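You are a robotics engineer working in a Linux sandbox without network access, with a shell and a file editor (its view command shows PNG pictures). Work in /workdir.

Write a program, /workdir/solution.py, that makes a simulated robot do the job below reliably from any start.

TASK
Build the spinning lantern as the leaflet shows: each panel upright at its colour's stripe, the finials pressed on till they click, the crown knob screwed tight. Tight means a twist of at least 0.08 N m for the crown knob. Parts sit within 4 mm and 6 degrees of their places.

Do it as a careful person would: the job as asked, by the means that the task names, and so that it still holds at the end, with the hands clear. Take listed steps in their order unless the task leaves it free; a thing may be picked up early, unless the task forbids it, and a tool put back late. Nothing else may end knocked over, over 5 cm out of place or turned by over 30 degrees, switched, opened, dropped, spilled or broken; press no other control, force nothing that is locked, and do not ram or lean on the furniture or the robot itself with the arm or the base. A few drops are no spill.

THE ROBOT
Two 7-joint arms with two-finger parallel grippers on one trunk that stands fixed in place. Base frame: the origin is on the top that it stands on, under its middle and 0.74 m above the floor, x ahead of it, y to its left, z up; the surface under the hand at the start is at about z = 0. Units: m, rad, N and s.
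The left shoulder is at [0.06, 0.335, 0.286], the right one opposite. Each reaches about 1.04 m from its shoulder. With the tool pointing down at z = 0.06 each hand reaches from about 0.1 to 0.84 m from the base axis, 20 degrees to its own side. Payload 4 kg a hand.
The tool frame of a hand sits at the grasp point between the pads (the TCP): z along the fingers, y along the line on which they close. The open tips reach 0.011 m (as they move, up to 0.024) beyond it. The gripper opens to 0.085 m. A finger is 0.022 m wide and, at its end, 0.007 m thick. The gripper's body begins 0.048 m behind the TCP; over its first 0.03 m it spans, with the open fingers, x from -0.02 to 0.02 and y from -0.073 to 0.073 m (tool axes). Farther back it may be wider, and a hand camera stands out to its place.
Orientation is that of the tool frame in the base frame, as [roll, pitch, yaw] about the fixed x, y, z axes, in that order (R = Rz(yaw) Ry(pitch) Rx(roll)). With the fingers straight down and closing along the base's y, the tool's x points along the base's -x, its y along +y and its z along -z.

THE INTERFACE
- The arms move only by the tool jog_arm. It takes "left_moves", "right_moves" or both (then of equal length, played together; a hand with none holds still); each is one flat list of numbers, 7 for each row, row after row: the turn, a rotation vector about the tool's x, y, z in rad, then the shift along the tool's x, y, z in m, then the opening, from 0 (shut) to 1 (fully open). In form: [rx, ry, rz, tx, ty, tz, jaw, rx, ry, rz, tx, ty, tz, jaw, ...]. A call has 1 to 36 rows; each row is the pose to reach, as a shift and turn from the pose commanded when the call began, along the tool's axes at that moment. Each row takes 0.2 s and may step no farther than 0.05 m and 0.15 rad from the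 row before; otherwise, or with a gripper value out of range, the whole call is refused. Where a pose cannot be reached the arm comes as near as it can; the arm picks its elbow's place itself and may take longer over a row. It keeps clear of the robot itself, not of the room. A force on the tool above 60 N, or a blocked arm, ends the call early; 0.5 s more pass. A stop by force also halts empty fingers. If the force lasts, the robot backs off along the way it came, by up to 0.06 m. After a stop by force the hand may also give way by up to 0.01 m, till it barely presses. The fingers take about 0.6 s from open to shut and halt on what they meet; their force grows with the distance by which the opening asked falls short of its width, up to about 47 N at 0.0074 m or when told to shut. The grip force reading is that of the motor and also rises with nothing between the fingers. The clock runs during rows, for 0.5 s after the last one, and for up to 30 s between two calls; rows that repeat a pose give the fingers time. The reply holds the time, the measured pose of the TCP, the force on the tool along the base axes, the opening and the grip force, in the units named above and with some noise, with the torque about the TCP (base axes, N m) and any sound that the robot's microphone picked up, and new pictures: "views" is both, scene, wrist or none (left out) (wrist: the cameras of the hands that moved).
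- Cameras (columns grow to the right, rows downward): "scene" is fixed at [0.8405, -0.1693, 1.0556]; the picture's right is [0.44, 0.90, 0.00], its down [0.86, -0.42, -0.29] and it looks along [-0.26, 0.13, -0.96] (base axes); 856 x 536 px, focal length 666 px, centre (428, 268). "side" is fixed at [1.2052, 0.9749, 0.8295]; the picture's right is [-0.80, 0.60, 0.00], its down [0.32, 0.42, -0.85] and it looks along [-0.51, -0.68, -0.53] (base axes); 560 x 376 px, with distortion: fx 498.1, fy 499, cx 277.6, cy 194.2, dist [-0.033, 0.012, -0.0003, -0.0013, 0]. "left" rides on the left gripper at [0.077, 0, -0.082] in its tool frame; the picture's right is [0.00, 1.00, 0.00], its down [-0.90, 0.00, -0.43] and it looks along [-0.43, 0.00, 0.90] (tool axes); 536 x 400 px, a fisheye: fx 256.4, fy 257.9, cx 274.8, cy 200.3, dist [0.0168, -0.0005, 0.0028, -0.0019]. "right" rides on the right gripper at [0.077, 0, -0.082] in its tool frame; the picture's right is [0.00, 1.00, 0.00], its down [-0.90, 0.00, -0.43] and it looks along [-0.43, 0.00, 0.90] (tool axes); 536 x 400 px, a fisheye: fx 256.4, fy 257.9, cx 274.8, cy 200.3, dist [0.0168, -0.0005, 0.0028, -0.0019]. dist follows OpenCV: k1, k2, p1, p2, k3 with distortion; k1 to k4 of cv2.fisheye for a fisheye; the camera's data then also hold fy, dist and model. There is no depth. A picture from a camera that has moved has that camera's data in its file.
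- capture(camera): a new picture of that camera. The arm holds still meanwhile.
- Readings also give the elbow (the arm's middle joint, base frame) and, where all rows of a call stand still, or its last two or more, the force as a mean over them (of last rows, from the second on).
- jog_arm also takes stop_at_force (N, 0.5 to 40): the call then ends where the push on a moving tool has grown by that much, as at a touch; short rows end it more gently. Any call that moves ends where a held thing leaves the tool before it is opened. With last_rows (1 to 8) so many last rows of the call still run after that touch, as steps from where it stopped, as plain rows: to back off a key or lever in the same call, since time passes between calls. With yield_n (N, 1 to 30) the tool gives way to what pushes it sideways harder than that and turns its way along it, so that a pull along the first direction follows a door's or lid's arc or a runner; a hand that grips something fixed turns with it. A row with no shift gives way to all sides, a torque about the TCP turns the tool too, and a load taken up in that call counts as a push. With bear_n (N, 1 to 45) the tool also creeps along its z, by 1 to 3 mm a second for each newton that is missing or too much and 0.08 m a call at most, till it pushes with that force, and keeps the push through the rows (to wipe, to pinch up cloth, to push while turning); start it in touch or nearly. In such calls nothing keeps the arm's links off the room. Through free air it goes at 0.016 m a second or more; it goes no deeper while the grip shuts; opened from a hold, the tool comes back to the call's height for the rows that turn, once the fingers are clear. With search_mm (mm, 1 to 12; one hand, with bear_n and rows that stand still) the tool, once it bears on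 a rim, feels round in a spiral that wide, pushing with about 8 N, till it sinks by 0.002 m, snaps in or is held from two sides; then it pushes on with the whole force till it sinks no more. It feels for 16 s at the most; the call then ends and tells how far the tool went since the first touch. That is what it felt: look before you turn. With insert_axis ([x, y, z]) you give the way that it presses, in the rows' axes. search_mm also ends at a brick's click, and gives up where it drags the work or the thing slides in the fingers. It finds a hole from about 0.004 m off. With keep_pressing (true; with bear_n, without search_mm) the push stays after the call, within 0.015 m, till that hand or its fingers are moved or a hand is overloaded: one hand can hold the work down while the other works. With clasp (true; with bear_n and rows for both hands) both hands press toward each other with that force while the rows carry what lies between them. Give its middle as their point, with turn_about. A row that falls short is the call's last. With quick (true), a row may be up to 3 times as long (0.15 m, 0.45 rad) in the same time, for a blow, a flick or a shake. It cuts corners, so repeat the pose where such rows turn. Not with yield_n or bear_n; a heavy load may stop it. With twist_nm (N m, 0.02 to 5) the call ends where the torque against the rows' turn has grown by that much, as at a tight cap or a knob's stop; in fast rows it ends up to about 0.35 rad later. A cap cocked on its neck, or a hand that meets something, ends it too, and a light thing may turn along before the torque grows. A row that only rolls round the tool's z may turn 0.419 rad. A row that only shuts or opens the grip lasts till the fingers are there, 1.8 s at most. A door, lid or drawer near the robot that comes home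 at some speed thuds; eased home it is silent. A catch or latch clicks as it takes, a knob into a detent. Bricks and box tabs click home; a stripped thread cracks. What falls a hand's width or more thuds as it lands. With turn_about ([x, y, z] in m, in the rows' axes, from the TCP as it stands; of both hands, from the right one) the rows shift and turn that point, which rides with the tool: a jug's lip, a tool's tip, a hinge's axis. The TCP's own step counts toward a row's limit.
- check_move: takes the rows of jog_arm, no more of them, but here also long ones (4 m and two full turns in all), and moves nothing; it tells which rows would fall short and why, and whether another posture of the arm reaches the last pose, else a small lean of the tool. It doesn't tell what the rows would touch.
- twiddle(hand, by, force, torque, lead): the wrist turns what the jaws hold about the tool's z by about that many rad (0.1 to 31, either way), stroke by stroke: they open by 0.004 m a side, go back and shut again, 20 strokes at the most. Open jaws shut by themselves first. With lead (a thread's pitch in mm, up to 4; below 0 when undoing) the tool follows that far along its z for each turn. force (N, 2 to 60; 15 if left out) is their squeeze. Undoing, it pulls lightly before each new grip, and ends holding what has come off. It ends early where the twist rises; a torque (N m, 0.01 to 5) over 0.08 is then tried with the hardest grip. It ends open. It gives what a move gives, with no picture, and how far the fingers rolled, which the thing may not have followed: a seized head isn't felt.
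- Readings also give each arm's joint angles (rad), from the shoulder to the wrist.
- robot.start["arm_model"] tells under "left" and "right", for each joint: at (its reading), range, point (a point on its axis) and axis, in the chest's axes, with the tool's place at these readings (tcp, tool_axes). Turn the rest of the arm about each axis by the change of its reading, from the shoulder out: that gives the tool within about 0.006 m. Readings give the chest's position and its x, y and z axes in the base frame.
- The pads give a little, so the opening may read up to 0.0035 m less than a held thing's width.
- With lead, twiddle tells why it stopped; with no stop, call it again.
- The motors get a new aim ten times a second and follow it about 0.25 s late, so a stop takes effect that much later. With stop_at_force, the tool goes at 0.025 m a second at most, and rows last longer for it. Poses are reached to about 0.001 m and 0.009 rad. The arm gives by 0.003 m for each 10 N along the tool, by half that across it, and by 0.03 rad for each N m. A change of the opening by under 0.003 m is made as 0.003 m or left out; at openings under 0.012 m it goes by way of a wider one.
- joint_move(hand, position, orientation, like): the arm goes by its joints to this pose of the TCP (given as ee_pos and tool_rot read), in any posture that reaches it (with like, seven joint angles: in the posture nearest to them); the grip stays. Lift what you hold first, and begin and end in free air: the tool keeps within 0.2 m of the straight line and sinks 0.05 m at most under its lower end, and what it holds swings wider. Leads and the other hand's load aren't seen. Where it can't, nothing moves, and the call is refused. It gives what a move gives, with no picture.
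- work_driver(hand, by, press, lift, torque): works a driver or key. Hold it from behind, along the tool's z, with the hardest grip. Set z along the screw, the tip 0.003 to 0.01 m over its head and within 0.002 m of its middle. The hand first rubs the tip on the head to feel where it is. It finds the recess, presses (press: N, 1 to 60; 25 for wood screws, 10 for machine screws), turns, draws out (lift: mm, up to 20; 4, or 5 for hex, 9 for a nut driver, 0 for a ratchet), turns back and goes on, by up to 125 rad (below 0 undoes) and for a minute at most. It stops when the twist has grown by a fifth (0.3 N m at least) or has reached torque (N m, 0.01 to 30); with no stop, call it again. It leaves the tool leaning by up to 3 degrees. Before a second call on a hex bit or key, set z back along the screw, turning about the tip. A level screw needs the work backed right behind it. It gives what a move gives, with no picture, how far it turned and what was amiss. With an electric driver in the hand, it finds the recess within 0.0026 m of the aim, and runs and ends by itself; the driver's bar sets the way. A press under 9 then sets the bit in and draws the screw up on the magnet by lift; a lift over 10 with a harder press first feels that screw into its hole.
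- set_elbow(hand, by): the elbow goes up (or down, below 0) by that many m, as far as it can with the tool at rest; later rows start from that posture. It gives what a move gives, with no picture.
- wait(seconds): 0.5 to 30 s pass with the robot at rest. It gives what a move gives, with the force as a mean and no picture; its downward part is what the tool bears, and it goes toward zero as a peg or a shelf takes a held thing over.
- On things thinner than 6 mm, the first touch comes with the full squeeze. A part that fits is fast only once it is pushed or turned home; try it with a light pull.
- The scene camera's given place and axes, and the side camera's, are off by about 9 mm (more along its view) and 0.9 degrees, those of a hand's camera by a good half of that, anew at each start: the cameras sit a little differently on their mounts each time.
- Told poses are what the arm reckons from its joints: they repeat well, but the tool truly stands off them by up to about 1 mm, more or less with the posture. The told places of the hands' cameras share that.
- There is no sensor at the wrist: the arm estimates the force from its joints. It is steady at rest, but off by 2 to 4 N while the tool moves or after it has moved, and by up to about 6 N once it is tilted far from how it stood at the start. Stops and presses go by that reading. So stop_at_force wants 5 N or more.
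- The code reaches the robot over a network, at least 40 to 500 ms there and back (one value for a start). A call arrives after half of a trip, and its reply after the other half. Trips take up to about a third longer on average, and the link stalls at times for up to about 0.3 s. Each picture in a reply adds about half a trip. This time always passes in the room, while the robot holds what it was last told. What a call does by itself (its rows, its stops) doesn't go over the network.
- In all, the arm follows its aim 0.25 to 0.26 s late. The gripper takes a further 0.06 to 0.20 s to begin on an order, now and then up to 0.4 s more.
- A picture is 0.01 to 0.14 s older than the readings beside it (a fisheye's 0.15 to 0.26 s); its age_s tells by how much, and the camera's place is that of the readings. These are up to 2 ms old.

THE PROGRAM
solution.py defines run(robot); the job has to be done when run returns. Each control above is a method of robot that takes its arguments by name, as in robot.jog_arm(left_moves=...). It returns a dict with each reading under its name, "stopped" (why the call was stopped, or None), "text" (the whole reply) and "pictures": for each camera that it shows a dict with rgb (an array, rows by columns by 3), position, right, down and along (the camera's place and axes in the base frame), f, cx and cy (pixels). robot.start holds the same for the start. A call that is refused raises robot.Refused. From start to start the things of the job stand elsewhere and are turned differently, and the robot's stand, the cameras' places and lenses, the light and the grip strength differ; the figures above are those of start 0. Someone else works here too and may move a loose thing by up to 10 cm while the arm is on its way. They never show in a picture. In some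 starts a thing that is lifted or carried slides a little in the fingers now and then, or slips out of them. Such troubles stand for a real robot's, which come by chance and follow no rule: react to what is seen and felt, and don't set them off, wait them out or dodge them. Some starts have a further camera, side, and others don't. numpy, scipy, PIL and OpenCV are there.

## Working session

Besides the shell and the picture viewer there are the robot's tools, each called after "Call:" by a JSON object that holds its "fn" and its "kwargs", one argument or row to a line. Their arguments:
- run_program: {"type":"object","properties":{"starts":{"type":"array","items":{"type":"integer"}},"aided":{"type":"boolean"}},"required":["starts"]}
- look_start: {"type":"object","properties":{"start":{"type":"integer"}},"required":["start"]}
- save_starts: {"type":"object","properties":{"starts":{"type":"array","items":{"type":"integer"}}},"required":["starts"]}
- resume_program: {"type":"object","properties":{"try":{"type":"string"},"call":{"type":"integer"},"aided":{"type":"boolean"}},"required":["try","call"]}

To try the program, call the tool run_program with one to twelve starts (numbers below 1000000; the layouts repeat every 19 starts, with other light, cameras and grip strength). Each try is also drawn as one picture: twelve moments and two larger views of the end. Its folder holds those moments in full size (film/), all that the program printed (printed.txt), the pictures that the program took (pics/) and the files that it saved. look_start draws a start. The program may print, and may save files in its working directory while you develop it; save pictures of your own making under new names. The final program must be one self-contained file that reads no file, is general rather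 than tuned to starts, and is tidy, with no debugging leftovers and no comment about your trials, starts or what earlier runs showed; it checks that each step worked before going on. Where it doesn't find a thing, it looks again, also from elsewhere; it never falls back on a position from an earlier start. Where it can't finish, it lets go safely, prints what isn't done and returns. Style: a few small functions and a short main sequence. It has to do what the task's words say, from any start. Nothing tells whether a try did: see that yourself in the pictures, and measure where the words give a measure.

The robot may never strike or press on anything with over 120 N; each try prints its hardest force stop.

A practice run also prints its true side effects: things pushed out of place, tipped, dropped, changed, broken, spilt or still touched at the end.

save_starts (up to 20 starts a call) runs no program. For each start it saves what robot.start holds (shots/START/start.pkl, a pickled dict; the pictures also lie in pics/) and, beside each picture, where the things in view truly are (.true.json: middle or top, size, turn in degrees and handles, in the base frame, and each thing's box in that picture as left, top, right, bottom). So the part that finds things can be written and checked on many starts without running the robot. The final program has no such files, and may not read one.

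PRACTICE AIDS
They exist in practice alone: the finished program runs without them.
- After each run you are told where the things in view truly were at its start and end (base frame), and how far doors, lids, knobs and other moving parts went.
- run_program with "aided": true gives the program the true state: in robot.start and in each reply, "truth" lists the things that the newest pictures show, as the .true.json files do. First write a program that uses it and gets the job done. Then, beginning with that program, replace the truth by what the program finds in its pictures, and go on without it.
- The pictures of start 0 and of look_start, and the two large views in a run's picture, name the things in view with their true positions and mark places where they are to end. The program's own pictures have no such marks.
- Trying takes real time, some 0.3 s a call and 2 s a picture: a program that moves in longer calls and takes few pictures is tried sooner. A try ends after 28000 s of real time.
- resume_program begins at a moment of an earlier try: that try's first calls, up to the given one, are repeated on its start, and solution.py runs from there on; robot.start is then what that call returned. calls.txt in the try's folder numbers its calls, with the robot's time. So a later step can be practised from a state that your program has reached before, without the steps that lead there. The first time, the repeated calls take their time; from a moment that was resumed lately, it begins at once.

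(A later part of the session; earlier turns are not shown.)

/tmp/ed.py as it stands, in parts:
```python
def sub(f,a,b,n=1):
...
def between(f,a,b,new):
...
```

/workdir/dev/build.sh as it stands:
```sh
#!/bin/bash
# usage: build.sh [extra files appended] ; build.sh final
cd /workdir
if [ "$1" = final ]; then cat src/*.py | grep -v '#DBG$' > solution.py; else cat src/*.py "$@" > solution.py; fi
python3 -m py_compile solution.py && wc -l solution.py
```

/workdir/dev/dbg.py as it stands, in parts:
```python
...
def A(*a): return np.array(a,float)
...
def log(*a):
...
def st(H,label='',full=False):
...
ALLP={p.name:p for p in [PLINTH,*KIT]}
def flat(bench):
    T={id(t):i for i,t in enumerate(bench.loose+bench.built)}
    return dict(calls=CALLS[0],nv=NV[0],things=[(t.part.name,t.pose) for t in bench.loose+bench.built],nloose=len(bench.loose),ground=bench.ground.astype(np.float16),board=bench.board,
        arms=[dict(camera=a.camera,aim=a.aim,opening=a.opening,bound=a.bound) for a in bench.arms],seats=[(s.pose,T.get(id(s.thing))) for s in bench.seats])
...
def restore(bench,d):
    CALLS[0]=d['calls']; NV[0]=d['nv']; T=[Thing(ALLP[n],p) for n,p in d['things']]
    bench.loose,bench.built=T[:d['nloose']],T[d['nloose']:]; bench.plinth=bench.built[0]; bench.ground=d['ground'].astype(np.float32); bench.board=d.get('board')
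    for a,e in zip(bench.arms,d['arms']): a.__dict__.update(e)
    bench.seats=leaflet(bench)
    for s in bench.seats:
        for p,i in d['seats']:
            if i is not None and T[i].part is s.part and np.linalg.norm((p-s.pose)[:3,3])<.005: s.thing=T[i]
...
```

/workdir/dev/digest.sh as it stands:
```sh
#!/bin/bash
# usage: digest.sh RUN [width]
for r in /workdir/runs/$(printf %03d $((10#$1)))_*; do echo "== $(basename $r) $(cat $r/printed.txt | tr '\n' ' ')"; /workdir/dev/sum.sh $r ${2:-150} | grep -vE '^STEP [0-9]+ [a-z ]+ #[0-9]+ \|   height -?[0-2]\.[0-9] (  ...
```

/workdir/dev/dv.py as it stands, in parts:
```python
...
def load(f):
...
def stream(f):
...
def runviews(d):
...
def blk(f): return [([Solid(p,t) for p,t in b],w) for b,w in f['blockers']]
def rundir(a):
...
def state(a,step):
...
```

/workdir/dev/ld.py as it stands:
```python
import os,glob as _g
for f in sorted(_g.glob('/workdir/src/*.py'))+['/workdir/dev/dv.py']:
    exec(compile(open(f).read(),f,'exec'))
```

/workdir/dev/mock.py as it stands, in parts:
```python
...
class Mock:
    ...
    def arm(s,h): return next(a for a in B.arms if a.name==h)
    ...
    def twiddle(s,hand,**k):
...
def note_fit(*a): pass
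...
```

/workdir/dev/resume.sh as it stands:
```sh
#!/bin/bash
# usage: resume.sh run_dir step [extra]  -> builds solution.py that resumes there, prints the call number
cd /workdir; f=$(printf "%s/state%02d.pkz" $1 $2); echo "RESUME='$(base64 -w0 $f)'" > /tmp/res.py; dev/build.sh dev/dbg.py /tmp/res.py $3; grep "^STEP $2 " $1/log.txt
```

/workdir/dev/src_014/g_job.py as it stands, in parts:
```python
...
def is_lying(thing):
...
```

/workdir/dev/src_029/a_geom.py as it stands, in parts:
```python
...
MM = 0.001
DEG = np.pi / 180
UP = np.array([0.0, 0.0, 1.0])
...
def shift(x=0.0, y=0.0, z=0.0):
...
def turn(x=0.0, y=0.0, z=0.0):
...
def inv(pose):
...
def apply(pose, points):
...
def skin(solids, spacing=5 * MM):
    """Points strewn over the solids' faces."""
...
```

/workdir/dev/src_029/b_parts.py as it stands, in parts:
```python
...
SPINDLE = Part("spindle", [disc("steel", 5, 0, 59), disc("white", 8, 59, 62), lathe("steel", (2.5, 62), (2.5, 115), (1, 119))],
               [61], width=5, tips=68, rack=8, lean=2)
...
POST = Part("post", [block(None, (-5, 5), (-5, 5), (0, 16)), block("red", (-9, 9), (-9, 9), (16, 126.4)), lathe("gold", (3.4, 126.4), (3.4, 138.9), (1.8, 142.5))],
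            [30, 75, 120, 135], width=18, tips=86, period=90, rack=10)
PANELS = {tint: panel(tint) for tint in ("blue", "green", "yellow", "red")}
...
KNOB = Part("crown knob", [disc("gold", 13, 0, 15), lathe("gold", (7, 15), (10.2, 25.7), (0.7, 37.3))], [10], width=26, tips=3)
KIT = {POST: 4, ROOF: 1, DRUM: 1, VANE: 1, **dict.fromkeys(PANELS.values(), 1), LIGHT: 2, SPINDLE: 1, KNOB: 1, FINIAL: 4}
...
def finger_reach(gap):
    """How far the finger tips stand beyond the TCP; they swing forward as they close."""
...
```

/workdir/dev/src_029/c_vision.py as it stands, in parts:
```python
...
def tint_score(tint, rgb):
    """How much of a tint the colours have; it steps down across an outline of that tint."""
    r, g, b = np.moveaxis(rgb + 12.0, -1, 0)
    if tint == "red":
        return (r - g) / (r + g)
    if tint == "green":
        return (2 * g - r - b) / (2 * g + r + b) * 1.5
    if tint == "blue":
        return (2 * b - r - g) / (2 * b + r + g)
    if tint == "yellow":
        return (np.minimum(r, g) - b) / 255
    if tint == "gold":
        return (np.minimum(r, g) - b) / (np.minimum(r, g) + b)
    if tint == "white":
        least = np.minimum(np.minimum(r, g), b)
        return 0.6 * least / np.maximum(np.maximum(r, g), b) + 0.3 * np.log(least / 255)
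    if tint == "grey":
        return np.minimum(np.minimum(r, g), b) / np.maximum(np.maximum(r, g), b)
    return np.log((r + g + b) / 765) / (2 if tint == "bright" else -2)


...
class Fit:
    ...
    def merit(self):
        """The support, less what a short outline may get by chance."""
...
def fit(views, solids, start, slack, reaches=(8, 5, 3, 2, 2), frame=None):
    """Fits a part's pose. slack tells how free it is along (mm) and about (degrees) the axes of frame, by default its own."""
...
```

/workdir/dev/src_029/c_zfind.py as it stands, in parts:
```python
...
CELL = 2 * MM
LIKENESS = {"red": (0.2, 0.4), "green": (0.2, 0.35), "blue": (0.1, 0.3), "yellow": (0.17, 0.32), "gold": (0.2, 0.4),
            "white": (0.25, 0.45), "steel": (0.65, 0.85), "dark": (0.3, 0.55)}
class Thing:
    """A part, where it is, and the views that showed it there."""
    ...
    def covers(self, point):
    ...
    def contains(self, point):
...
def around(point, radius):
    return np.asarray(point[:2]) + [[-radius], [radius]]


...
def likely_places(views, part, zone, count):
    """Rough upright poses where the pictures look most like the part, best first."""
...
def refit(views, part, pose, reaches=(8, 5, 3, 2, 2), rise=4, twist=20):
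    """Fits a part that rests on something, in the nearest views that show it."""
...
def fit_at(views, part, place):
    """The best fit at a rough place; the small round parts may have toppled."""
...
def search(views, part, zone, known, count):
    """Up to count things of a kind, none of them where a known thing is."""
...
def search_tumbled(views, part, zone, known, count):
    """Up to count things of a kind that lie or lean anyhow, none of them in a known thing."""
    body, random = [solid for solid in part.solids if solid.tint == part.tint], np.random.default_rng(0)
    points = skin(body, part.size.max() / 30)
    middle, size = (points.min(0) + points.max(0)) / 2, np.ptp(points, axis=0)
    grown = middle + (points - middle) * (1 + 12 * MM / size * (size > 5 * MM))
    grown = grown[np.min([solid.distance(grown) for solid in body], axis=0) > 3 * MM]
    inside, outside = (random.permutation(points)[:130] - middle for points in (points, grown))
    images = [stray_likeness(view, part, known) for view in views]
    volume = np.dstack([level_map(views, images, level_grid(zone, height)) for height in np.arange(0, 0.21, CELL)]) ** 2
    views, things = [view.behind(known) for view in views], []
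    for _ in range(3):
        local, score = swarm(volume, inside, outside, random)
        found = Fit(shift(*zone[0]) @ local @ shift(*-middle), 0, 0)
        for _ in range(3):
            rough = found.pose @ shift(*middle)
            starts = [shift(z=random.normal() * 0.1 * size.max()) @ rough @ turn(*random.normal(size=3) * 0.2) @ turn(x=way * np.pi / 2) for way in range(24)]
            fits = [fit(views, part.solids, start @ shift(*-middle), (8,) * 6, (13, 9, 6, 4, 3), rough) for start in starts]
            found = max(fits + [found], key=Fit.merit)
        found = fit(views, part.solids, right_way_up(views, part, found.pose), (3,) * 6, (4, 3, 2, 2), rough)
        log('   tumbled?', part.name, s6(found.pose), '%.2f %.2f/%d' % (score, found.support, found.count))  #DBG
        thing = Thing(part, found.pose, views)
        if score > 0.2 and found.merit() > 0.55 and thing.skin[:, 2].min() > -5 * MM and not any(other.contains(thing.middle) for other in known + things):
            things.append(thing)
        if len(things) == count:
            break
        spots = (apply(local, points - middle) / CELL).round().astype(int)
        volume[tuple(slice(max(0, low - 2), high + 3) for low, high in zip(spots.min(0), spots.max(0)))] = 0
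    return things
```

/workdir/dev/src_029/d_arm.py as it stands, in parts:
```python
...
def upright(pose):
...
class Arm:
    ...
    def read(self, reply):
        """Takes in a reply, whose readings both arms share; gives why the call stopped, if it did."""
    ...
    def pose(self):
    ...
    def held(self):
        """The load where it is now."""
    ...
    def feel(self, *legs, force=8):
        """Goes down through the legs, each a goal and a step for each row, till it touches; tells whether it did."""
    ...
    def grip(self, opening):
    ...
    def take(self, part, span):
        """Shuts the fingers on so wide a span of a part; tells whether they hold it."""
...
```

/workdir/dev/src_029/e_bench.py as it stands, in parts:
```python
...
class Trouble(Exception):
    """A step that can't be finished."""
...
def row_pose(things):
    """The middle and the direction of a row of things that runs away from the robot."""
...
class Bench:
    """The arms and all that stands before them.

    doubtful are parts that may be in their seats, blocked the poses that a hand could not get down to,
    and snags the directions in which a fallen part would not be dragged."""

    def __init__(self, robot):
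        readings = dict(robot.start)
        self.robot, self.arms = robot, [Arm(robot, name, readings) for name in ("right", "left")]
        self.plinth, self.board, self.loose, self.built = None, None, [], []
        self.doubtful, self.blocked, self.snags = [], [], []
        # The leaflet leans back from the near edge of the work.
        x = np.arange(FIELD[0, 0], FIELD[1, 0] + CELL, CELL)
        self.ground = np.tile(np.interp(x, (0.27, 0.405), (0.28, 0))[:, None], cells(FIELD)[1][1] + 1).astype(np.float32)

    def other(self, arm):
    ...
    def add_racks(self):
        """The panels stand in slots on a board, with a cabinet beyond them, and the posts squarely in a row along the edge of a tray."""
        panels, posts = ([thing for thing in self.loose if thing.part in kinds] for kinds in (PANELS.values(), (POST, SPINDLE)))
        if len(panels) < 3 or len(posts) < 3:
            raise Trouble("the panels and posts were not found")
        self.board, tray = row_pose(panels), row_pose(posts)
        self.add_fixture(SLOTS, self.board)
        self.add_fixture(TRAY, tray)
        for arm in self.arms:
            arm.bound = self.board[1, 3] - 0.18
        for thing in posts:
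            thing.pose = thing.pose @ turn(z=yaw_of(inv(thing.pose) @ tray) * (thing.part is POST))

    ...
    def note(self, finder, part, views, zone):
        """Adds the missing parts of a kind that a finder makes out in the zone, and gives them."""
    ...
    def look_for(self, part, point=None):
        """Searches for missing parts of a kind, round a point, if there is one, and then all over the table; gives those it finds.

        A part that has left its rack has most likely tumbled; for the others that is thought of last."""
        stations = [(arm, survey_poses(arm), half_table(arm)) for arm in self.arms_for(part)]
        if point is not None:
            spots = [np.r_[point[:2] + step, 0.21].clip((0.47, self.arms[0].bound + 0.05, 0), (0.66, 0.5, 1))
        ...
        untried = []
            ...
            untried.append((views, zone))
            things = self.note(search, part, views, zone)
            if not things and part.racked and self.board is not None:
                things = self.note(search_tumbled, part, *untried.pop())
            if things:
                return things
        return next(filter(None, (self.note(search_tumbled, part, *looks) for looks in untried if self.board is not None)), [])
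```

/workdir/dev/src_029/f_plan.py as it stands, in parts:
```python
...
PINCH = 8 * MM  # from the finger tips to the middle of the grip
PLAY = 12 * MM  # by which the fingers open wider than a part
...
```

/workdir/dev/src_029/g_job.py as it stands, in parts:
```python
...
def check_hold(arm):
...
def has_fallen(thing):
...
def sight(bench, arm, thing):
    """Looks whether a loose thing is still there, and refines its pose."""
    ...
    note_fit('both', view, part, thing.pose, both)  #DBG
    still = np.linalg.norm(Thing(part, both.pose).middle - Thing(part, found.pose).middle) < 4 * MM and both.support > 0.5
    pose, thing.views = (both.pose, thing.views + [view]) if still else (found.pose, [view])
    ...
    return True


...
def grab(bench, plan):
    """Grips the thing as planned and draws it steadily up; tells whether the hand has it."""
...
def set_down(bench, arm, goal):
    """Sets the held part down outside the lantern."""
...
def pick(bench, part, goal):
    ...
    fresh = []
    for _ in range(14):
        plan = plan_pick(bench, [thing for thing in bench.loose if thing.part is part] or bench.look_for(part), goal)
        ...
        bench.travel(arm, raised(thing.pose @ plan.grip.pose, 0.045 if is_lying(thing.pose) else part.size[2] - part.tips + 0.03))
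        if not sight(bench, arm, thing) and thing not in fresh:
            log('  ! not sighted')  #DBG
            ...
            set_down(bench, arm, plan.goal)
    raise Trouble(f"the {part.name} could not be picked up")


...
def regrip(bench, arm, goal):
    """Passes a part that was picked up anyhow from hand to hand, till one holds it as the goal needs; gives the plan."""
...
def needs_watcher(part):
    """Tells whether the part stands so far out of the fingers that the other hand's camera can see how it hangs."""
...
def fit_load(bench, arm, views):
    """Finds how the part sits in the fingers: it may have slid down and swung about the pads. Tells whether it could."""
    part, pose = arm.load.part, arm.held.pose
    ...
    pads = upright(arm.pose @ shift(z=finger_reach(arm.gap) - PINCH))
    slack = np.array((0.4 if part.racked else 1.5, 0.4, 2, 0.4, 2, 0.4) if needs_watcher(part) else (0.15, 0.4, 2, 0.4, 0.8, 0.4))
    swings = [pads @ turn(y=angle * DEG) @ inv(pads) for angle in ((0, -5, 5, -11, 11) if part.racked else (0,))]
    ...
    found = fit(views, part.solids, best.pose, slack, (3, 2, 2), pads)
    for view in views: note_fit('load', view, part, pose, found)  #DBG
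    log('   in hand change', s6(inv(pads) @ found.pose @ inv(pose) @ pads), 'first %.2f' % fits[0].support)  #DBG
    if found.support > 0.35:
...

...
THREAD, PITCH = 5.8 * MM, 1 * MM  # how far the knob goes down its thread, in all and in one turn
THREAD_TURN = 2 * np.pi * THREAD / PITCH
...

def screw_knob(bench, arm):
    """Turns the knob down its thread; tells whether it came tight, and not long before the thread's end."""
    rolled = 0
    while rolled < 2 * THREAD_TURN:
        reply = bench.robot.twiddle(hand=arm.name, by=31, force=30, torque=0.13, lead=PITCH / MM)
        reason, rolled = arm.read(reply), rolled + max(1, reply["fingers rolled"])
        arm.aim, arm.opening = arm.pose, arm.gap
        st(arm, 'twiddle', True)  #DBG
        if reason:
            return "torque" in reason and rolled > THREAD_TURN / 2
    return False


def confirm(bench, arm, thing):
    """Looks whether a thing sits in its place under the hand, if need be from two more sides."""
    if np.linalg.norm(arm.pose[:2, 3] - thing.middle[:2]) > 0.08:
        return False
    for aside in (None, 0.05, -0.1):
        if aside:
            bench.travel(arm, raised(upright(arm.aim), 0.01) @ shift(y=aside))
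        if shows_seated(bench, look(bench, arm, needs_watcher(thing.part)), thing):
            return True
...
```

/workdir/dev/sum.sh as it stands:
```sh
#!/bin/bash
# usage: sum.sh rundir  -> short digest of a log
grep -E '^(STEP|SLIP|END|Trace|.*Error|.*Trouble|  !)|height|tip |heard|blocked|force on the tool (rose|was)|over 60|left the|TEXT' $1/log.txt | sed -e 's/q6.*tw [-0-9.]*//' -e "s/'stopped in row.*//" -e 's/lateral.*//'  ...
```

```bash
cd /workdir; cat > /tmp/g7.py <<'E'
exec(open('/workdir/dev/ld.py').read())
_ts=tint_score; G=[1]
def tint_score(t,c): return _ts(t,c)*(G[0] if t=='yellow' else 1)
P=PANELS['yellow']; R={'sight':[], 'load':[], 'placed':[]}
for d in sorted(glob.glob('runs/029_*')+glob.glob('runs/026_*')):
    V=runviews(d); F=[f for f in stream(d+'/fits.pkl') if f['part']==P.name]
    for lab in R:
        fs=[f for f in F if f['label']==lab][:1 if lab=='sight' else 2]
        if not fs: continue
        views=[V[f['n']] for f in fs]
        for v,f in zip(views,fs): v.blockers=blk(f)
        res=[]
        for G[0] in (1,2.55):
            s=fs[0]['start']
            if lab=='sight': g=refit(views,P,s,rise=.5)
            elif lab=='placed': g=fit(views,P.solids,s,(1.5,1.5,1.5,1.5,1.5,2))
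            else:
                pads=upright(views[0].tool@shift(z=finger_reach(.0027)-PINCH)); g=fit(views,P.solids,fs[0]['pose'],(.4,.4,2,.4,2,.4),(6,4,3,2,2),pads)
            res.append(g)
        R[lab].append((res[0].support,res[1].support,np.linalg.norm((res[0].pose-res[1].pose)[:3,3])*1e3))
for lab,a in R.items():
    a=np.array(a); print(lab,len(a),'sup1',np.percentile(a[:,0],[0,10,50]).round(2),'sup2',np.percentile(a[:,1],[0,10,50]).round(2),'dist',np.percentile(a[:,2],[50,90,100]).round(2))
E
python3 /tmp/g7.py; grep -h -B1 "^found" runs/0{17,18,19,2[0-9]}_*/log.txt | grep -A1 "tumbled?" | grep tumbled | awk '{print $2,$3,$(NF-1),$NF}' | sed 's/ \[[-0-9.]*//' | tr '\n' ';'
```

```text
sight 24 sup1 [0.57 0.74 0.91] sup2 [0.57 0.85 0.92] dist [0.1  0.82 1.46]
load 23 sup1 [0.54 0.63 0.82] sup2 [0.59 0.65 0.84] dist [0.02 0.06 0.3 ]
placed 21 sup1 [0.76 0.82 0.87] sup2 [0.78 0.89 0.92] dist [0.06 0.27 0.56]
post 0.42 0.57/91;post 0.43 0.93/311;post 0.78 0.80/214;post 0.78 0.87/211;post 0.33 0.71/311;green panel 0.89 0.75/496;post 0.34 0.92/217;green panel 0.55 0.80/308;green panel 0.90 0.79/402;green panel 0.92 0.79/387;spindle 0.65 0.57/233;post 0.62 0.92/186;green panel 0.66 0.78/298;green panel 0.84 0.76/364;green panel 0.89 0.86/446;green panel 0.89 0.79/444;green panel 0.93 0.79/484;green panel 0.92 0.82/358;green panel 0.89 0.80/506;green panel 0.93 0.80/482;green panel 0.94 0.79/482;green panel 0.94 0.79/482;red panel 0.70 0.77/445;red panel 0.71 0.73/465;red panel 0.70 0.74/478;red panel 0.72 0.74/465;red panel 0.70 0.75/479;red panel 0.69 0.73/475;red panel 0.74 0.74/441;red panel 0.90 0.98/366;blue panel 0.91 0.98/336;green panel 0.85 0.84/510;blue panel 0.92 0.78/365;blue panel 0.82 0.69/480;blue panel 0.76 0.77/480;blue panel 0.76 0.76/451;blue panel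 0.75 0.78/483;blue panel 0.76 0.78/450;blue panel 0.75 0.78/483;blue panel 0.75 0.77/481;blue panel 0.76 0.79/483;blue panel 0.76 0.78/482;blue panel 0.76 0.79/481;blue panel 0.77 0.78/483;blue panel 0.75 0.79/482;blue panel 0.76 0.79/482;blue panel 0.75 0.78/482;yellow panel 0.59 0.76/46;yellow panel 0.82 0.80/309;red panel 0.74 0.78/442;red panel 0.72 0.77/456;yellow panel 0.69 0.92/12;yellow panel 0.62 0.87/38;yellow panel 0.61 0.71/63;crown knob 0.57 0.79/151;
```

```bash
cd /workdir; cat > /tmp/e3.py <<'E'
exec(open('/tmp/ed.py').read())
sub('c_vision','return (np.minimum(r, g) - b) / 255','return (np.minimum(r, g) - b) / 100')
sub('c_zfind','"yellow": (0.17, 0.32)','"yellow": (0.43, 0.82)')
sub('c_zfind','''        if score > 0.2 and found.merit() > 0.55 and thing.skin[:, 2].min() > -5 * MM and not any(other.contains(thing.middle) for other in known + things):
''','''        clear = score > 0.2 and found.merit() > 0.55 and found.count > part.size.max() / MM
        if clear and thing.skin[:, 2].min() > -5 * MM and not any(other.contains(thing.middle) for other in known + things):
''')
sub('g_job','< 4 * MM and both.support > 0.5','< 4 * MM and both.support > max(0.5, found.support - 0.2)')
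between('g_job','''        if not sight(bench, arm, thing) and thing not in fresh:''','''    raise Trouble(f"the {part.name} could not be picked up")''','''        if not (sight(bench, arm, thing) or thing in fresh) or not grab(bench, plan):
            log('  ! not sighted or grabbed')  #DBG
            bench.loose.remove(thing)
            fresh = bench.look_for(part, thing.middle)
        elif has_fallen(thing):
            return regrip(bench, arm, goal)
        elif is_lying(thing.pose):
            set_down(bench, arm, plan.goal)
        else:
            return plan
''')
between('g_job','''    slack = np.array((0.4 if part.racked''','''    for view in views: note_fit('load', ''','''    slack = np.array((0.4, 0.4, 2, 0.4, 2, 0.4) if needs_watcher(part) else (0.15, 0.4, 2, 0.4, 0.8, 0.4))

    def best_of(changes, start):
        """The best fit after one of the changes about the pads; the first is favoured."""
        fits = [fit(views, part.solids, pads @ change @ inv(pads) @ start, 1.4 * slack, (6, 4, 3), pads) for change in changes]
        log('   supports %.2f %.2f' % (fits[0].support, max(f.support for f in fits)))  #DBG
        return max(fits, key=lambda found: found.support + 0.03 * (found is fits[0])).pose

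    drops, swings = np.arange(0, part.size[2] - part.tips, 6 * MM), (0, -5, 5, -11, 11) if part.racked else (0,)
    rough = best_of([shift(z=drop) @ turn(y=swing * DEG) for drop, swing in product(drops, swings)], pose)
    if part.flat:
        rough = best_of([shift(x=aside * MM) for aside in sorted(range(-24, 25, 4), key=abs)], rough)
    found = fit(views, part.solids, rough, slack, (3, 2, 2), pads)
''')
sub('g_job',""", 'first %.2f' % fits[0].support)""",")")
sub('g_job','it may have slid down and swung about the pads. Tells','it may have slid down and swung about the pads, and a panel may have stood aside in its slot.\n\n    Tells')
between('g_job','def screw_knob(bench, arm):','def confirm(','''def screw_knob(bench, arm):
    """Turns the knob down its thread, with a new grip when the old one is shallow; tells whether it came tight near the thread's end."""
    foot, rolled, reason = arm.held.pose[:3, 3], 0, ""
    for _ in range(6):
        tips = foot + UP * (KNOB.tips - THREAD * min(1, rolled / THREAD_TURN))
        hand = shift(*tips - apply(arm.aim, (0, 0, finger_reach(KNOB.width)))) @ arm.aim
        if reason or (arm.aim - hand)[2, 3] > 4 * MM:
            arm.grip(KNOB.width + PLAY)
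            arm.feel((hand, 2 * MM))
            arm.take(KNOB, KNOB.width)
            check_hold(arm)
        reply = bench.robot.twiddle(hand=arm.name, by=31, force=30, torque=0.13, lead=PITCH / MM)
        reason, rolled = arm.read(reply), rolled + reply["fingers rolled"]
        arm.aim, arm.opening = arm.pose, arm.gap
        st(arm, 'twiddle', True)  #DBG
        if "torque" in reason:
            return rolled > THREAD_TURN / 2
    return False


''')
E
cat /tmp/ed.py; python3 /tmp/e3.py; grep -n "def fit_load" -A26 src/g_job.py | cut -c1-170; grep -n "def pick" -A36 src/g_job.py | tail -18 | cut -c1-150;  awk '/^STEP 17/{f=1} /^STEP 18/{f=0} f' runs/029_start79/log.txt | grep -v "  view\|^    [lr] #\|lantern\|offsets\|review" | sed 's/ grip \[.*\] at / at /' | cut -c1-170 | head -30
```

```text
def sub(f,a,b,n=1):
    f='/workdir/'+f; s=open(f).read(); assert s.count(a)>=1,(f,a); assert n!=1 or s.count(a)==1,(f,a,s.count(a)); open(f,'w').write(s.replace(a,b))
def between(f,a,b,new):
    f='/workdir/'+f; s=open(f).read(); i=s.index(a); j=s.index(b,i+1) if b else len(s); open(f,'w').write(s[:i]+new+s[j:])
244:def fit_load(bench, arm, views):
245-    """Finds how the part sits in the fingers: it may have slid down and swung about the pads. Tells whether it could."""
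246-    part, pose = arm.load.part, arm.held.pose
247-    views = [view.behind(bench.built) for view in views]
248-    pads = upright(arm.pose @ shift(z=finger_reach(arm.gap) - PINCH))
249-    slack = np.array((0.4 if part.racked else 1.5, 0.4, 2, 0.4, 2, 0.4) if needs_watcher(part) else (0.15, 0.4, 2, 0.4, 0.8, 0.4))
250-    swings = [pads @ turn(y=angle * DEG) @ inv(pads) for angle in ((0, -5, 5, -11, 11) if part.racked else (0,))]
251-    starts = [raised(swing @ pose, -drop) for drop in np.arange(0, part.size[2] - part.tips, 6 * MM) for swing in swings]
252-    fits = [fit(views, part.solids, start, 1.4 * slack, (6, 4, 3), pads) for start in starts]
253-    best = max(fits, key=lambda found: found.support + 0.03 * (found is fits[0]))
254-    found = fit(views, part.solids, best.pose, slack, (3, 2, 2), pads)
255-    for view in views: note_fit('load', view, part, pose, found)  #DBG
256-    log('   in hand change', s6(inv(pads) @ found.pose @ inv(pose) @ pads), 'first %.2f' % fits[0].support)  #DBG
257-    if found.support > 0.35:
258-        arm.load.pose = inv(arm.pose) @ found.pose
259-    return found.support > 0.35
260-
261-
262-def host_offset(bench, arm, views, seat):
263-    """How far the tops of the seat's hosts stand off their places."""
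264-    offsets = []
265-    for host in (host.thing for host in seat.hosts):
266-        top, screens = (0, 0, host.part.size[2]), bench.near(host) + [arm.held]
267-        found = fit([view.behind(screens) for view in views], host.part.solids, host.pose, (0.8, 0.8, 0.3, 0.7, 0.7, 2), (6, 4, 3, 2, 2))
268-        for view in views: note_fit('host', view, host.part, host.pose, found)  #DBG
269-        offsets.append((apply(found.pose, top) - apply(host.pose, top)) * (found.support > 0.4 and found.count > 15))
270-    log('   offsets', (np.array(offsets) * 1e3).round(1).tolist())  #DBG
141-            log('  ! not sighted')  #DBG
142-            bench.loose.remove(thing)
143-            fresh = bench.look_for(part, thing.middle)
144-            continue
145-        fresh = []
146-        if grab(bench, plan):
147-            if has_fallen(thing):
148-                return regrip(bench, arm, goal)
149-            if not is_lying(thing.pose):
150-                return plan
151-            set_down(bench, arm, plan.goal)
152-    raise Trouble(f"the {part.name} could not be picked up")
153-
154-
155-# ---------------------------------------------------------------- passing a fallen part from hand to hand
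156-
157-def find_load(bench, arm):
158-    """Has the other hand look how a part sits in the fingers, from a rough guess."""
STEP 17 finial call 488 cpu 94 wall 1828
PICK finial left cost 18.49 at [666.8 323.2 12.7 | -77.1 -63.9 -77.1] goal [640.2 229.7 10.5 | 18.8 -10.9 118.8]
  fit sight finial v112 sup 0.43/41 d [0.0 0.3 -2.4 | 2.7 0.0 -0.0] at [666.7 320.8 12.7 | -75.2 -65.3 -75.2]
  ! not sighted
found finial [666.6 324.1 16.6 | -59.9 74.8 59.9] 0.84
PICK finial left cost 0.39 at [666.6 324.1 16.0 | -78.5 -62.8 -78.5] goal [640.2 229.7 10.5 | 18.8 -10.9 118.8]
  fit sight finial v116 sup 0.59/41 d [0.0 0.0 0.9 | 2.3 -0.0 0.0] at [666.8 325.0 16.0 | -76.8 -64.1 -76.8]
  fit both finial v116 sup 0.70/111 d [0.0 0.1 0.7 | 2.1 -0.0 -0.0] at [666.8 324.8 16.0 | -76.9 -64.0 -76.9]
   stood at -0.1
PICK finial left cost 0.15 at [640.0 230.0 8.0 | 0.0 0.0 0.0] goal [483.0 31.3 142.5 | -0.0 -0.0 -20.2]
  fit sight finial v117 sup 0.18/35 d [3.2 -5.3 -0.0 | -0.0 0.0 0.7] at [643.2 224.7 8.0 | -0.0 0.0 0.7]
  ! not sighted
found finial [635.8 221.3 15.7 | 30.0 86.3 -30.0] 0.77
PICK finial left cost 3.03 at [635.8 221.3 16.0 | 105.2 -36.5 105.2] goal [580.0 350.0 16.0 | -69.3 -69.3 -69.3]
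  fit sight finial v121 sup 0.88/40 d [-0.0 -2.2 -0.5 | -10.6 0.0 0.0] at [636.8 223.2 16.0 | 98.2 -44.7 98.2]
  fit both finial v121 sup 0.79/110 d [-0.0 -2.0 -0.5 | -10.6 -0.0 0.0] at [636.7 223.2 16.0 | 98.3 -44.7 98.3]
   stood at 0.0
PICK finial left cost 0.27 at [580.0 350.0 16.0 | -69.3 -69.3 -69.3] goal [580.2 260.3 10.5 | -18.8 -10.9 -118.8]
  fit sight finial v122 sup 0.62/41 d [0.0 0.3 0.7 | 1.9 -0.0 0.0] at [580.3 350.7 16.0 | -67.9 -70.2 -67.9]
  fit both finial v122 sup 0.62/41 d [0.0 0.3 0.7 | 2.1 -0.0 0.0] at [580.3 350.7 16.0 | -67.8 -70.2 -67.8]
   stood at 0.7
PICK finial left cost 0.15 at [580.0 260.0 8.0 | 0.0 0.0 0.0] goal [483.0 31.3 142.5 | -0.0 -0.0 -20.2]
  fit sight finial v123 sup 0.33/35 d [3.9 4.5 -0.0 | 0.0 -0.0 -3.6] at [583.9 264.5 8.0 | 0.0 -0.0 -3.6]
  ! not sighted
found finial [573.1 260.5 14.8 | -51.4 79.0 51.4] 0.82
PICK finial left cost 0.37 at [573.1 260.5 16.0 | -86.5 -56.3 -86.5] goal [640.2 229.7 10.5 | 18.8 -10.9 118.8]
  fit sight finial v127 sup 0.84/41 d [-0.1 0.2 2.1 | 1.8 0.0 0.0] at [574.0 262.4 15.9 | -85.2 -57.3 -85.2]
  fit both finial v127 sup 0.80/111 d [-0.8 0.0 0.2 | 0.2 0.1 0.0] at [573.2 260.8 15.2 | -86.3 -56.3 -86.4]
   stood at -0.6
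PICK finial left cost 0.15 at [640.0 230.0 8.0 | 0.0 0.0 0.0] goal [483.0 31.3 142.5 | -0.0 -0.0 -20.2]Traceback (most recent call last):
  File "/tmp/e3.py", line 2, in <module>
    sub('c_vision','return (np.minimum(r, g) - b) / 255','return (np.minimum(r, g) - b) / 100')
    ~~~^^^^^^^^^^^^^^^^^^^^^^^^^^^^^^^^^^^^^^^^^^^^^^^^^^^^^^^^^^^^^^^^^^^^^^^^^^^^^^^^^^^^^^^^
  File "<string>", line 2, in sub
FileNotFoundError: [Errno 2] No such file or directory: '/workdir/c_vision'
```

```bash
cd /workdir; sed -i "s/sub('\([a-z_]*\)',/sub('src\/\1.py',/; s/between('\([a-z_]*\)',/between('src\/\1.py',/" /tmp/e3.py; python3 /tmp/e3.py; grep -n "def fit_load" -A26 src/g_job.py | cut -c1-170; grep -n "def pick" -A36 src/g_job.py | tail -18 | cut -c1-150; cat > /tmp/g8.py <<'E'
import glob,re,numpy as np
num=lambda s:[float(x) for x in re.findall(r'-?\d+\.\d+',s)]
R={}
for d in sorted(glob.glob('runs/02[569]_start*')+glob.glob('runs/016_*')):
    L=open(d+'/log.txt').read().split('\nPICK ')[1:]
    for a,b in zip(L,L[1:]):
        m=re.search(r'stood at (-?[\d.]+)',a); h=a.split('\n')[0]
        g=re.search(r'goal \[(.*?)\|',h)
        if m and g and 9<num(g.group(1))[2]<14 and h.startswith(('finial','crown')):
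            tilt=re.search(r'grip \[(.*?)\]',h).group(1); t=num(tilt)
            R.setdefault((h[:5],t[2]),[]).append(('not sighted' in b.split('\nSTEP')[0][:3000],float(m.group(1)),d[5:]))
for k,v in sorted(R.items()): print(k,len(v),'fails',[(x[1],x[2]) for x in v if x[0]],'ok stood',np.percentile([x[1] for x in v if not x[0]] or [0],[0,50,100]))
E
python3 /tmp/g8.py
```

```text
242:def fit_load(bench, arm, views):
243-    """Finds how the part sits in the fingers: it may have slid down and swung about the pads, and a panel may have stood aside in its slot.
244-
245-    Tells whether it could."""
246-    part, pose = arm.load.part, arm.held.pose
247-    views = [view.behind(bench.built) for view in views]
248-    pads = upright(arm.pose @ shift(z=finger_reach(arm.gap) - PINCH))
249-    slack = np.array((0.4, 0.4, 2, 0.4, 2, 0.4) if needs_watcher(part) else (0.15, 0.4, 2, 0.4, 0.8, 0.4))
250-
251-    def best_of(changes, start):
252-        """The best fit after one of the changes about the pads; the first is favoured."""
253-        fits = [fit(views, part.solids, pads @ change @ inv(pads) @ start, 1.4 * slack, (6, 4, 3), pads) for change in changes]
254-        log('   supports %.2f %.2f' % (fits[0].support, max(f.support for f in fits)))  #DBG
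255-        return max(fits, key=lambda found: found.support + 0.03 * (found is fits[0])).pose
256-
257-    drops, swings = np.arange(0, part.size[2] - part.tips, 6 * MM), (0, -5, 5, -11, 11) if part.racked else (0,)
258-    rough = best_of([shift(z=drop) @ turn(y=swing * DEG) for drop, swing in product(drops, swings)], pose)
259-    if part.flat:
260-        rough = best_of([shift(x=aside * MM) for aside in sorted(range(-24, 25, 4), key=abs)], rough)
261-    found = fit(views, part.solids, rough, slack, (3, 2, 2), pads)
262-    for view in views: note_fit('load', view, part, pose, found)  #DBG
263-    log('   in hand change', s6(inv(pads) @ found.pose @ inv(pose) @ pads))  #DBG
264-    if found.support > 0.35:
265-        arm.load.pose = inv(arm.pose) @ found.pose
266-    return found.support > 0.35
267-
268-
141-            log('  ! not sighted or grabbed')  #DBG
142-            bench.loose.remove(thing)
143-            fresh = bench.look_for(part, thing.middle)
144-        elif has_fallen(thing):
145-            return regrip(bench, arm, goal)
146-        elif is_lying(thing.pose):
147-            set_down(bench, arm, plan.goal)
148-        else:
149-            return plan
150-    raise Trouble(f"the {part.name} could not be picked up")
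151-
152-
153-# ---------------------------------------------------------------- passing a fallen part from hand to hand
154-
155-def find_load(bench, arm):
156-    """Has the other hand look how a part sits in the fingers, from a rough guess."""
157-    watcher, held = bench.other(arm), arm.held
158-    bench.travel(watcher, plan_watch(watcher, [arm.aim], held.middle, held))
('crown', 16.7) 2 fails [] ok stood [-0.7  0.   0.7]
('crown', 18.1) 6 fails [] ok stood [-1.   -0.55  0.2 ]
('crown', 19.2) 10 fails [] ok stood [-0.9  -0.45  0.2 ]
('crown', 19.9) 4 fails [(0.7, '016_start50')] ok stood [-0.8 -0.7  1.4]
('finia', 18.5) 18 fails [(1.3, '016_start47'), (-1.2, '016_start49'), (0.0, '016_start49')] ok stood [-0.7 -0.1  1.6]
('finia', 20.0) 17 fails [] ok stood [-1.3 -0.3  2.3]
('finia', 21.1) 42 fails [(-1.1, '016_start49'), (-1.8, '025_start61'), (-0.1, '029_start79'), (0.7, '029_start79')] ok stood [-1.1  0.1  2. ]
```

```bash
cd /workdir; python3 - <<'E'
exec(open('/tmp/ed.py').read())
between('src/g_job.py','''    """Finds how the part sits in the fingers: it may''','''    part, pose = arm.load.part, arm.held.pose''','''    """Finds how the part sits in the fingers, and tells whether it could: it may have slid and swung, and a panel stood aside in its slot."""
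''')
sub('src/g_job.py','for _ in range(14):','for _ in range(20):')
E
python3 dev/mock.py 16:50 9 20 2>&1 | grep cpu | grep -v watch | tr '\n' ';'; dev/resume.sh runs/029_start90 11
```

```text
blue panel cpu 5.2 sim 39;green panel cpu 5.5 sim 35;yellow panel cpu 6.1 sim 35;red panel cpu 6.4 sim 44;roof frame cpu 3.9 sim 35;finial cpu 3.2 sim 36;finial cpu 3.2 sim 35;finial cpu 4.3 sim 60;finial cpu 4.8 sim 78;crown knob cpu 3.1 sim 72;1866 solution.py
STEP 11 yellow panel call 250 cpu 61 wall 1011
```

Call:
{"fn": "resume_program", "kwargs": {
  "try": "029_start90",
  "call": 250
}}

```text
start 90: the program ran to its end; ended at 1426 s after 278 calls; force stops 0; side effects: none; picture: runs/030_start90/film.png
truly, at the start (base frame, m): lantern plinth middle [0.546, 0.014, 0.013], turned -7.0 degrees; battery tea light middle [0.693, -0.232, 0.019], turned -177.0 degrees; battery tea light middle [0.703, -0.17, 0.019], turned 43.0 degrees; lantern spindle middle [0.557, 0.168, 0.068], turned 88.0 degrees; picture drum middle [0.612, -0.173, 0.028], turned -177.0 degrees; vane wheel middle [0.513, -0.144, 0.018], turned -165.0 degrees; grooved post middle [0.661, 0.165, 0.082], turned 88.0 degrees; grooved post middle [0.609, 0.166, 0.082], turned 88.0 degrees; grooved post middle [0.505, 0.169, 0.082], turned 88.0 degrees; grooved post middle [0.453, 0.171, 0.082], turned 88.0 degrees; red lantern panel middle [0.683, -0.32, 0.061], turned 89.0 degrees; yellow lantern panel middle [0.625, -0.319, 0.061], turned 89.0 degrees; green lantern panel middle [0.567, -0.318, 0.061], turned 89.0 degrees; blue lantern panel middle [0.509, -0.316, 0.061], turned 89.0 degrees; roof frame middle [0.48, 0.359, 0.023], turned -144.0 degrees; corner finial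 middle [0.664, 0.225, 0.019], turned 88.0 degrees
truly, at the end (base frame, m): lantern plinth middle [0.546, 0.014, 0.013], turned -7.0 degrees; battery tea light middle [0.518, 0.019, 0.029], turned -78.0 degrees; battery tea light middle [0.574, 0.012, 0.029], turned 38.0 degrees; lantern spindle middle [0.546, 0.014, 0.068], turned 19.0 degrees; picture drum middle [0.546, 0.014, 0.091], turned -167.0 degrees; vane wheel middle [0.546, 0.015, 0.121], turned -150.0 degrees; grooved post middle [0.593, -0.047, 0.081], turned 82.0 degrees; grooved post middle [0.607, 0.062, 0.081], turned 83.0 degrees; grooved post middle [0.484, -0.033, 0.081], turned 84.0 degrees; grooved post middle [0.498, 0.076, 0.081], turned 83.0 degrees; red lantern panel middle [0.538, -0.04, 0.079], turned 172.0 degrees; yellow lantern panel middle [0.6, 0.007, 0.079], turned 82.0 degrees; green lantern panel middle [0.553, 0.069, 0.079], turned 172.0 degrees; blue lantern panel middle [0.491, 0.022, 0.079], turned 82.0 degrees; roof frame middle [0.545, 0.014, 0.151], turned 173.0 degrees; corner finial middle [0.484, -0.033, 0.153], turned 58.0 degrees
```

```bash
cd /workdir; dev/digest.sh 30 130 | cut -c1-200; awk '/^STEP 12/{exit} 1' runs/030_start90/log.txt | grep "PICK\|DRAG\|HANDOVER\|found\|fitting\|  !\|SLIP\|supports" | sed 's/ grip \[.*\] at / at /' | cut -c1-150; dev/resume.sh runs/029_start83 11
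```

```text
== 030_start90 

STEP 11 yellow panel #250
       r #259 play21  t 549.5 p [ 0.5754 -0.1739  0.1639] err [-0.0 0.0 -0.0 | -0.0 0.0 0.0] gap 0.0 24.1 F [-1.9 -0.5  0.4]  stopped
   SLIP yellow panel [575.4 -173.9 163.9 | 179.1 8.4 -2.6]
     ! not sighted or grabbed
     ! grab failed
     ! not sighted or grabbed |   height -0.5  roll 15.708 roll 12.566 roll 9.442 TIGHT
   END wall 2968
PICK yellow panel right cost 0.74 at [627.2 -319.3 8.0 | -0.2 -1.7 -1.1] goal [600.0 7.7 25.7 | -0.1 0.0 172.8]
SLIP yellow panel [575.4 -173.9 163.9 | 179.1 8.4 -2.6]
found yellow panel [707.8 -224.7 8.0 | -0.0 -1.0 -1.5] 0.65
PICK yellow panel right cost 1.09 at [707.8 -224.7 8.0 | -0.0 -1.0 -1.5] goal [600.0 7.7 25.7 | -0.0 -0.1 -7.2]
  ! not sighted or grabbed
found yellow panel [677.9 144.6 8.2 | 0.4 5.8 16.9] 0.54
PICK yellow panel left cost 1.85 at [677.9 144.6 8.2 | 0.4 5.8 16.9] goal [600.0 7.7 25.7 | -0.0 -0.1 -7.2]
  ! grab failed
  ! not sighted or grabbed
found yellow panel [602.7 -191.5 8.3 | -55.5 -76.4 -54.8] 0
PICK yellow panel right cost 21.20 at [602.7 -191.5 9.6 | -55.3 -77.2 -55.3] goal False
DRAG right cost 7.44 [100.   0.  -0.]
found yellow panel [701.5 -191.1 9.5 | -83.5 59.1 83.3] 0
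PICK yellow panel left cost 6.62 at [701.5 -191.1 9.6 | -83.4 58.9 83.4] goal False
HANDOVER to right cost 9.22 grip [-0.0 -48.4 52.5 | -69.3 69.3 69.3] hand [518.7 -6.3 230.7 | 59.0 -57.2 74.2]
   fitting cost 26.17
HANDOVER to left cost 0.75 grip [0.0 18.1 87.0 | -122.0 122.0 10.7] hand [520.0 1.7 252.1 | -27.1 27.6 87.8]
   fitting cost 0.42
   supports 0.85 0.87
   supports 0.86 0.86
1866 solution.py
STEP 11 yellow panel call 259 cpu 62 wall 1058
```

```bash
cd /workdir; grep -h "^found" runs/02[569]_*/log.txt | awk '{n=$2; if($3!~/^\[/) n=n" "$3; if($NF>0) print n","$NF}' | python3 -c "
import sys,numpy as np,collections
D=collections.defaultdict(list)
for l in sys.stdin: a,b=l.strip().split(','); D[a].append(float(b))
for k,v in D.items(): print(k,len(v),np.sort(v)[:4],np.median(v))"; python3 - <<'E'
exec(open('/tmp/ed.py').read())
sub('src/e_bench.py','''    doubtful are parts that may be in their seats, blocked the poses that a hand could not get down to,
    and snags the directions in which a fallen part would not be dragged."""''','''    racks are the zones in which long parts can stand, doubtful the parts that may be in their seats, blocked the poses
    that a hand could not get down to, and snags the directions in which a fallen part would not be dragged."""''')
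sub('src/e_bench.py','self.plinth, self.board, self.loose, self.built = None, None, [], []','self.plinth, self.board, self.racks, self.loose, self.built = None, None, {}, [], []')
sub('src/e_bench.py','''        panels, posts = ([thing for thing in self.loose if thing.part in kinds] for kinds in (PANELS.values(), (POST, SPINDLE)))
        if len(panels) < 3 or len(posts) < 3:
            raise Trouble("the panels and posts were not found")
        self.board, tray = row_pose(panels), row_pose(posts)
''','''        panels, posts = ([thing for thing in self.loose if thing.part in kinds] for kinds in (PANELS.values(), (POST, SPINDLE)))
        if len(panels) < 3 or len(posts) < 3:
            raise Trouble("the panels and posts were not found")
        self.board, tray = row_pose(panels), row_pose(posts)
        self.racks = {part: around((self.board if part.flat else tray)[:2, 3], np.array([0.16, 0.04])) for part in KIT if part.racked}
''')
sub('src/e_bench.py','''            things = self.note(search, part, views, zone)
            if not things and part.racked and self.board is not None:
''','''            things = self.note(search, part, views, self.racks.get(part, zone))
            if not things and part in self.racks:
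''')
sub('src/e_bench.py','for looks in untried if self.board is not None)','for looks in untried if self.racks)')
sub('src/c_zfind.py','return np.asarray(point[:2]) + [[-radius], [radius]]','return np.asarray(point[:2]) + np.array([[-1], [1]]) * radius')
sub('dev/dbg.py','board=bench.board,','board=bench.board,racks={p.name:z for p,z in bench.racks.items()},')
sub('dev/dbg.py',"bench.board=d.get('board')","bench.board=d.get('board'); bench.racks={ALLP[n]:z for n,z in d['racks'].items()} if 'racks' in d else {p:around(bench.board[:2,3]+(0,0 if p.flat else .495),A(.16,.04)) for p in KIT if p.racked and bench.board is not None}")
E
dev/resume.sh runs/029_start83 11
```

```text
post 144 [0.76 0.77 0.79 0.79] 0.87
roof frame 36 [0.79 0.79 0.8  0.8 ] 0.85
drum 40 [0.78 0.79 0.81 0.82] 0.85
vane wheel 36 [0.68 0.68 0.68 0.7 ] 0.76
blue panel 36 [0.83 0.84 0.85 0.86] 0.9
green panel 36 [0.79 0.83 0.83 0.83] 0.88
yellow panel 37 [0.71 0.74 0.78 0.78] 0.83
red panel 37 [0.88 0.88 0.89 0.91] 0.94
tea light 72 [0.76 0.77 0.79 0.82] 0.935
spindle 36 [0.64 0.64 0.65 0.65] 0.71
crown knob 44 [0.63 0.69 0.69 0.69] 0.79
finial 158 [0.55 0.55 0.57 0.6 ] 0.9
1867 solution.py
STEP 11 yellow panel call 259 cpu 62 wall 1058
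```

```bash
cd /workdir; cat > /tmp/g9.py <<'E'
exec(open('/workdir/dev/ld.py').read())
for r,step,sets in (('29:90',11,[(71,72,73),(74,75,76,77),(83,84,85),(86,87,88,89)]),('26:72',11,None)):
    d=rundir(r); V=runviews(d); loose,built,D=state(r,step); zone=around(D['board'][:2,3],A(.16,.04))
    if sets is None:
        ns=[n for n,v in V.items() if v.hand=='right' and abs(v.tool[2,3]-.22)<.003 and n>100]; sets=[ns[i:i+4] for i in (0,4)]
    for ns in sets:
        views=[V[n] for n in ns]; out=[]
        for P in (PANELS['yellow'],PANELS['green'],PANELS['blue']):
            known=[t for t in loose+built if t.part is not P]
            places=[p for p in likely_places(views,P,zone,21) if not any(t.covers(Thing(P,p).middle) for t in known)]
            out.append([round(fit_at(views,P,p).support,2) for p in places[:5]])
        print(r,ns,out)
E
python3 /tmp/g9.py
```

```text
29:90 (71, 72, 73) [[0.27, 0.17, 0.14, 0.19], [], []]
29:90 (74, 75, 76, 77) [[0.25, 0.08, 0.14, 0.06, 0.09], [], []]
29:90 (83, 84, 85) [[0.19, 0.74], [], []]
29:90 (86, 87, 88, 89) [[0.12, 0.18, 0.13, 0.22], [], []]
26:72 [151, 152, 153, 154] [[0.2, 0.34, 0.18], [], []]
26:72 [159, 160, 161, 162] [[0.27, 0.17, 0.19], [], []]
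```

Call:
{"fn": "resume_program", "kwargs": {
  "try": "029_start83",
  "call": 259
}}

```text
start 83: the program ran to its end; ended at 992 s after 101 calls; force stops 0; side effects: none; picture: runs/031_start83/film.png
truly, at the start (base frame, m): lantern plinth middle [0.534, 0.061, 0.013], turned -23.0 degrees; battery tea light middle [0.697, -0.208, 0.016], turned -35.0 degrees; battery tea light middle [0.683, -0.116, 0.019], turned 99.0 degrees; lantern spindle middle [0.555, 0.222, 0.068], turned 91.0 degrees; picture drum middle [0.581, -0.139, 0.028], turned 90.0 degrees; vane wheel middle [0.46, -0.111, 0.018], turned 47.0 degrees; grooved post middle [0.659, 0.223, 0.082], turned 91.0 degrees; grooved post middle [0.607, 0.223, 0.082], turned 91.0 degrees; grooved post middle [0.503, 0.221, 0.082], turned 91.0 degrees; grooved post middle [0.451, 0.221, 0.082], turned 91.0 degrees; red lantern panel middle [0.644, -0.274, 0.061], turned 90.0 degrees; yellow lantern panel middle [0.586, -0.274, 0.061], turned 90.0 degrees; green lantern panel middle [0.528, -0.273, 0.061], turned 90.0 degrees; blue lantern panel middle [0.47, -0.273, 0.061], turned 90.0 degrees; roof frame middle [0.472, 0.377, 0.023], turned -151.0 degrees; corner finial middle [0.66, 0.283, 0.019], turned 91.0 degrees
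truly, at the end (base frame, m): lantern plinth middle [0.534, 0.061, 0.013], turned -23.0 degrees; battery tea light middle [0.509, 0.072, 0.029], turned -19.0 degrees; battery tea light middle [0.56, 0.05, 0.029], turned 114.0 degrees; lantern spindle middle [0.534, 0.061, 0.068], turned 38.0 degrees; picture drum middle [0.534, 0.061, 0.091], turned 82.0 degrees; vane wheel middle [0.534, 0.061, 0.121], turned 87.0 degrees; grooved post middle [0.505, 0.133, 0.081], turned 67.0 degrees; grooved post middle [0.563, -0.011, 0.081], turned 67.0 degrees; grooved post middle [0.606, 0.091, 0.081], turned 67.0 degrees; grooved post middle [0.462, 0.032, 0.081], turned 66.0 degrees; red lantern panel middle [0.62, -0.318, 0.061], turned 83.0 degrees; yellow lantern panel middle [0.637, -0.108, 0.008], turned -130.0 degrees; green lantern panel middle [0.556, 0.112, 0.079], turned 157.0 degrees; blue lantern panel middle [0.483, 0.082, 0.079], turned -113.0 degrees; roof frame middle [0.472, 0.377, 0.023], turned -151.0 degrees; corner finial middle [0.66, 0.283, 0.019], turned 91.0 degrees
Not done: no yellow panel was found
```

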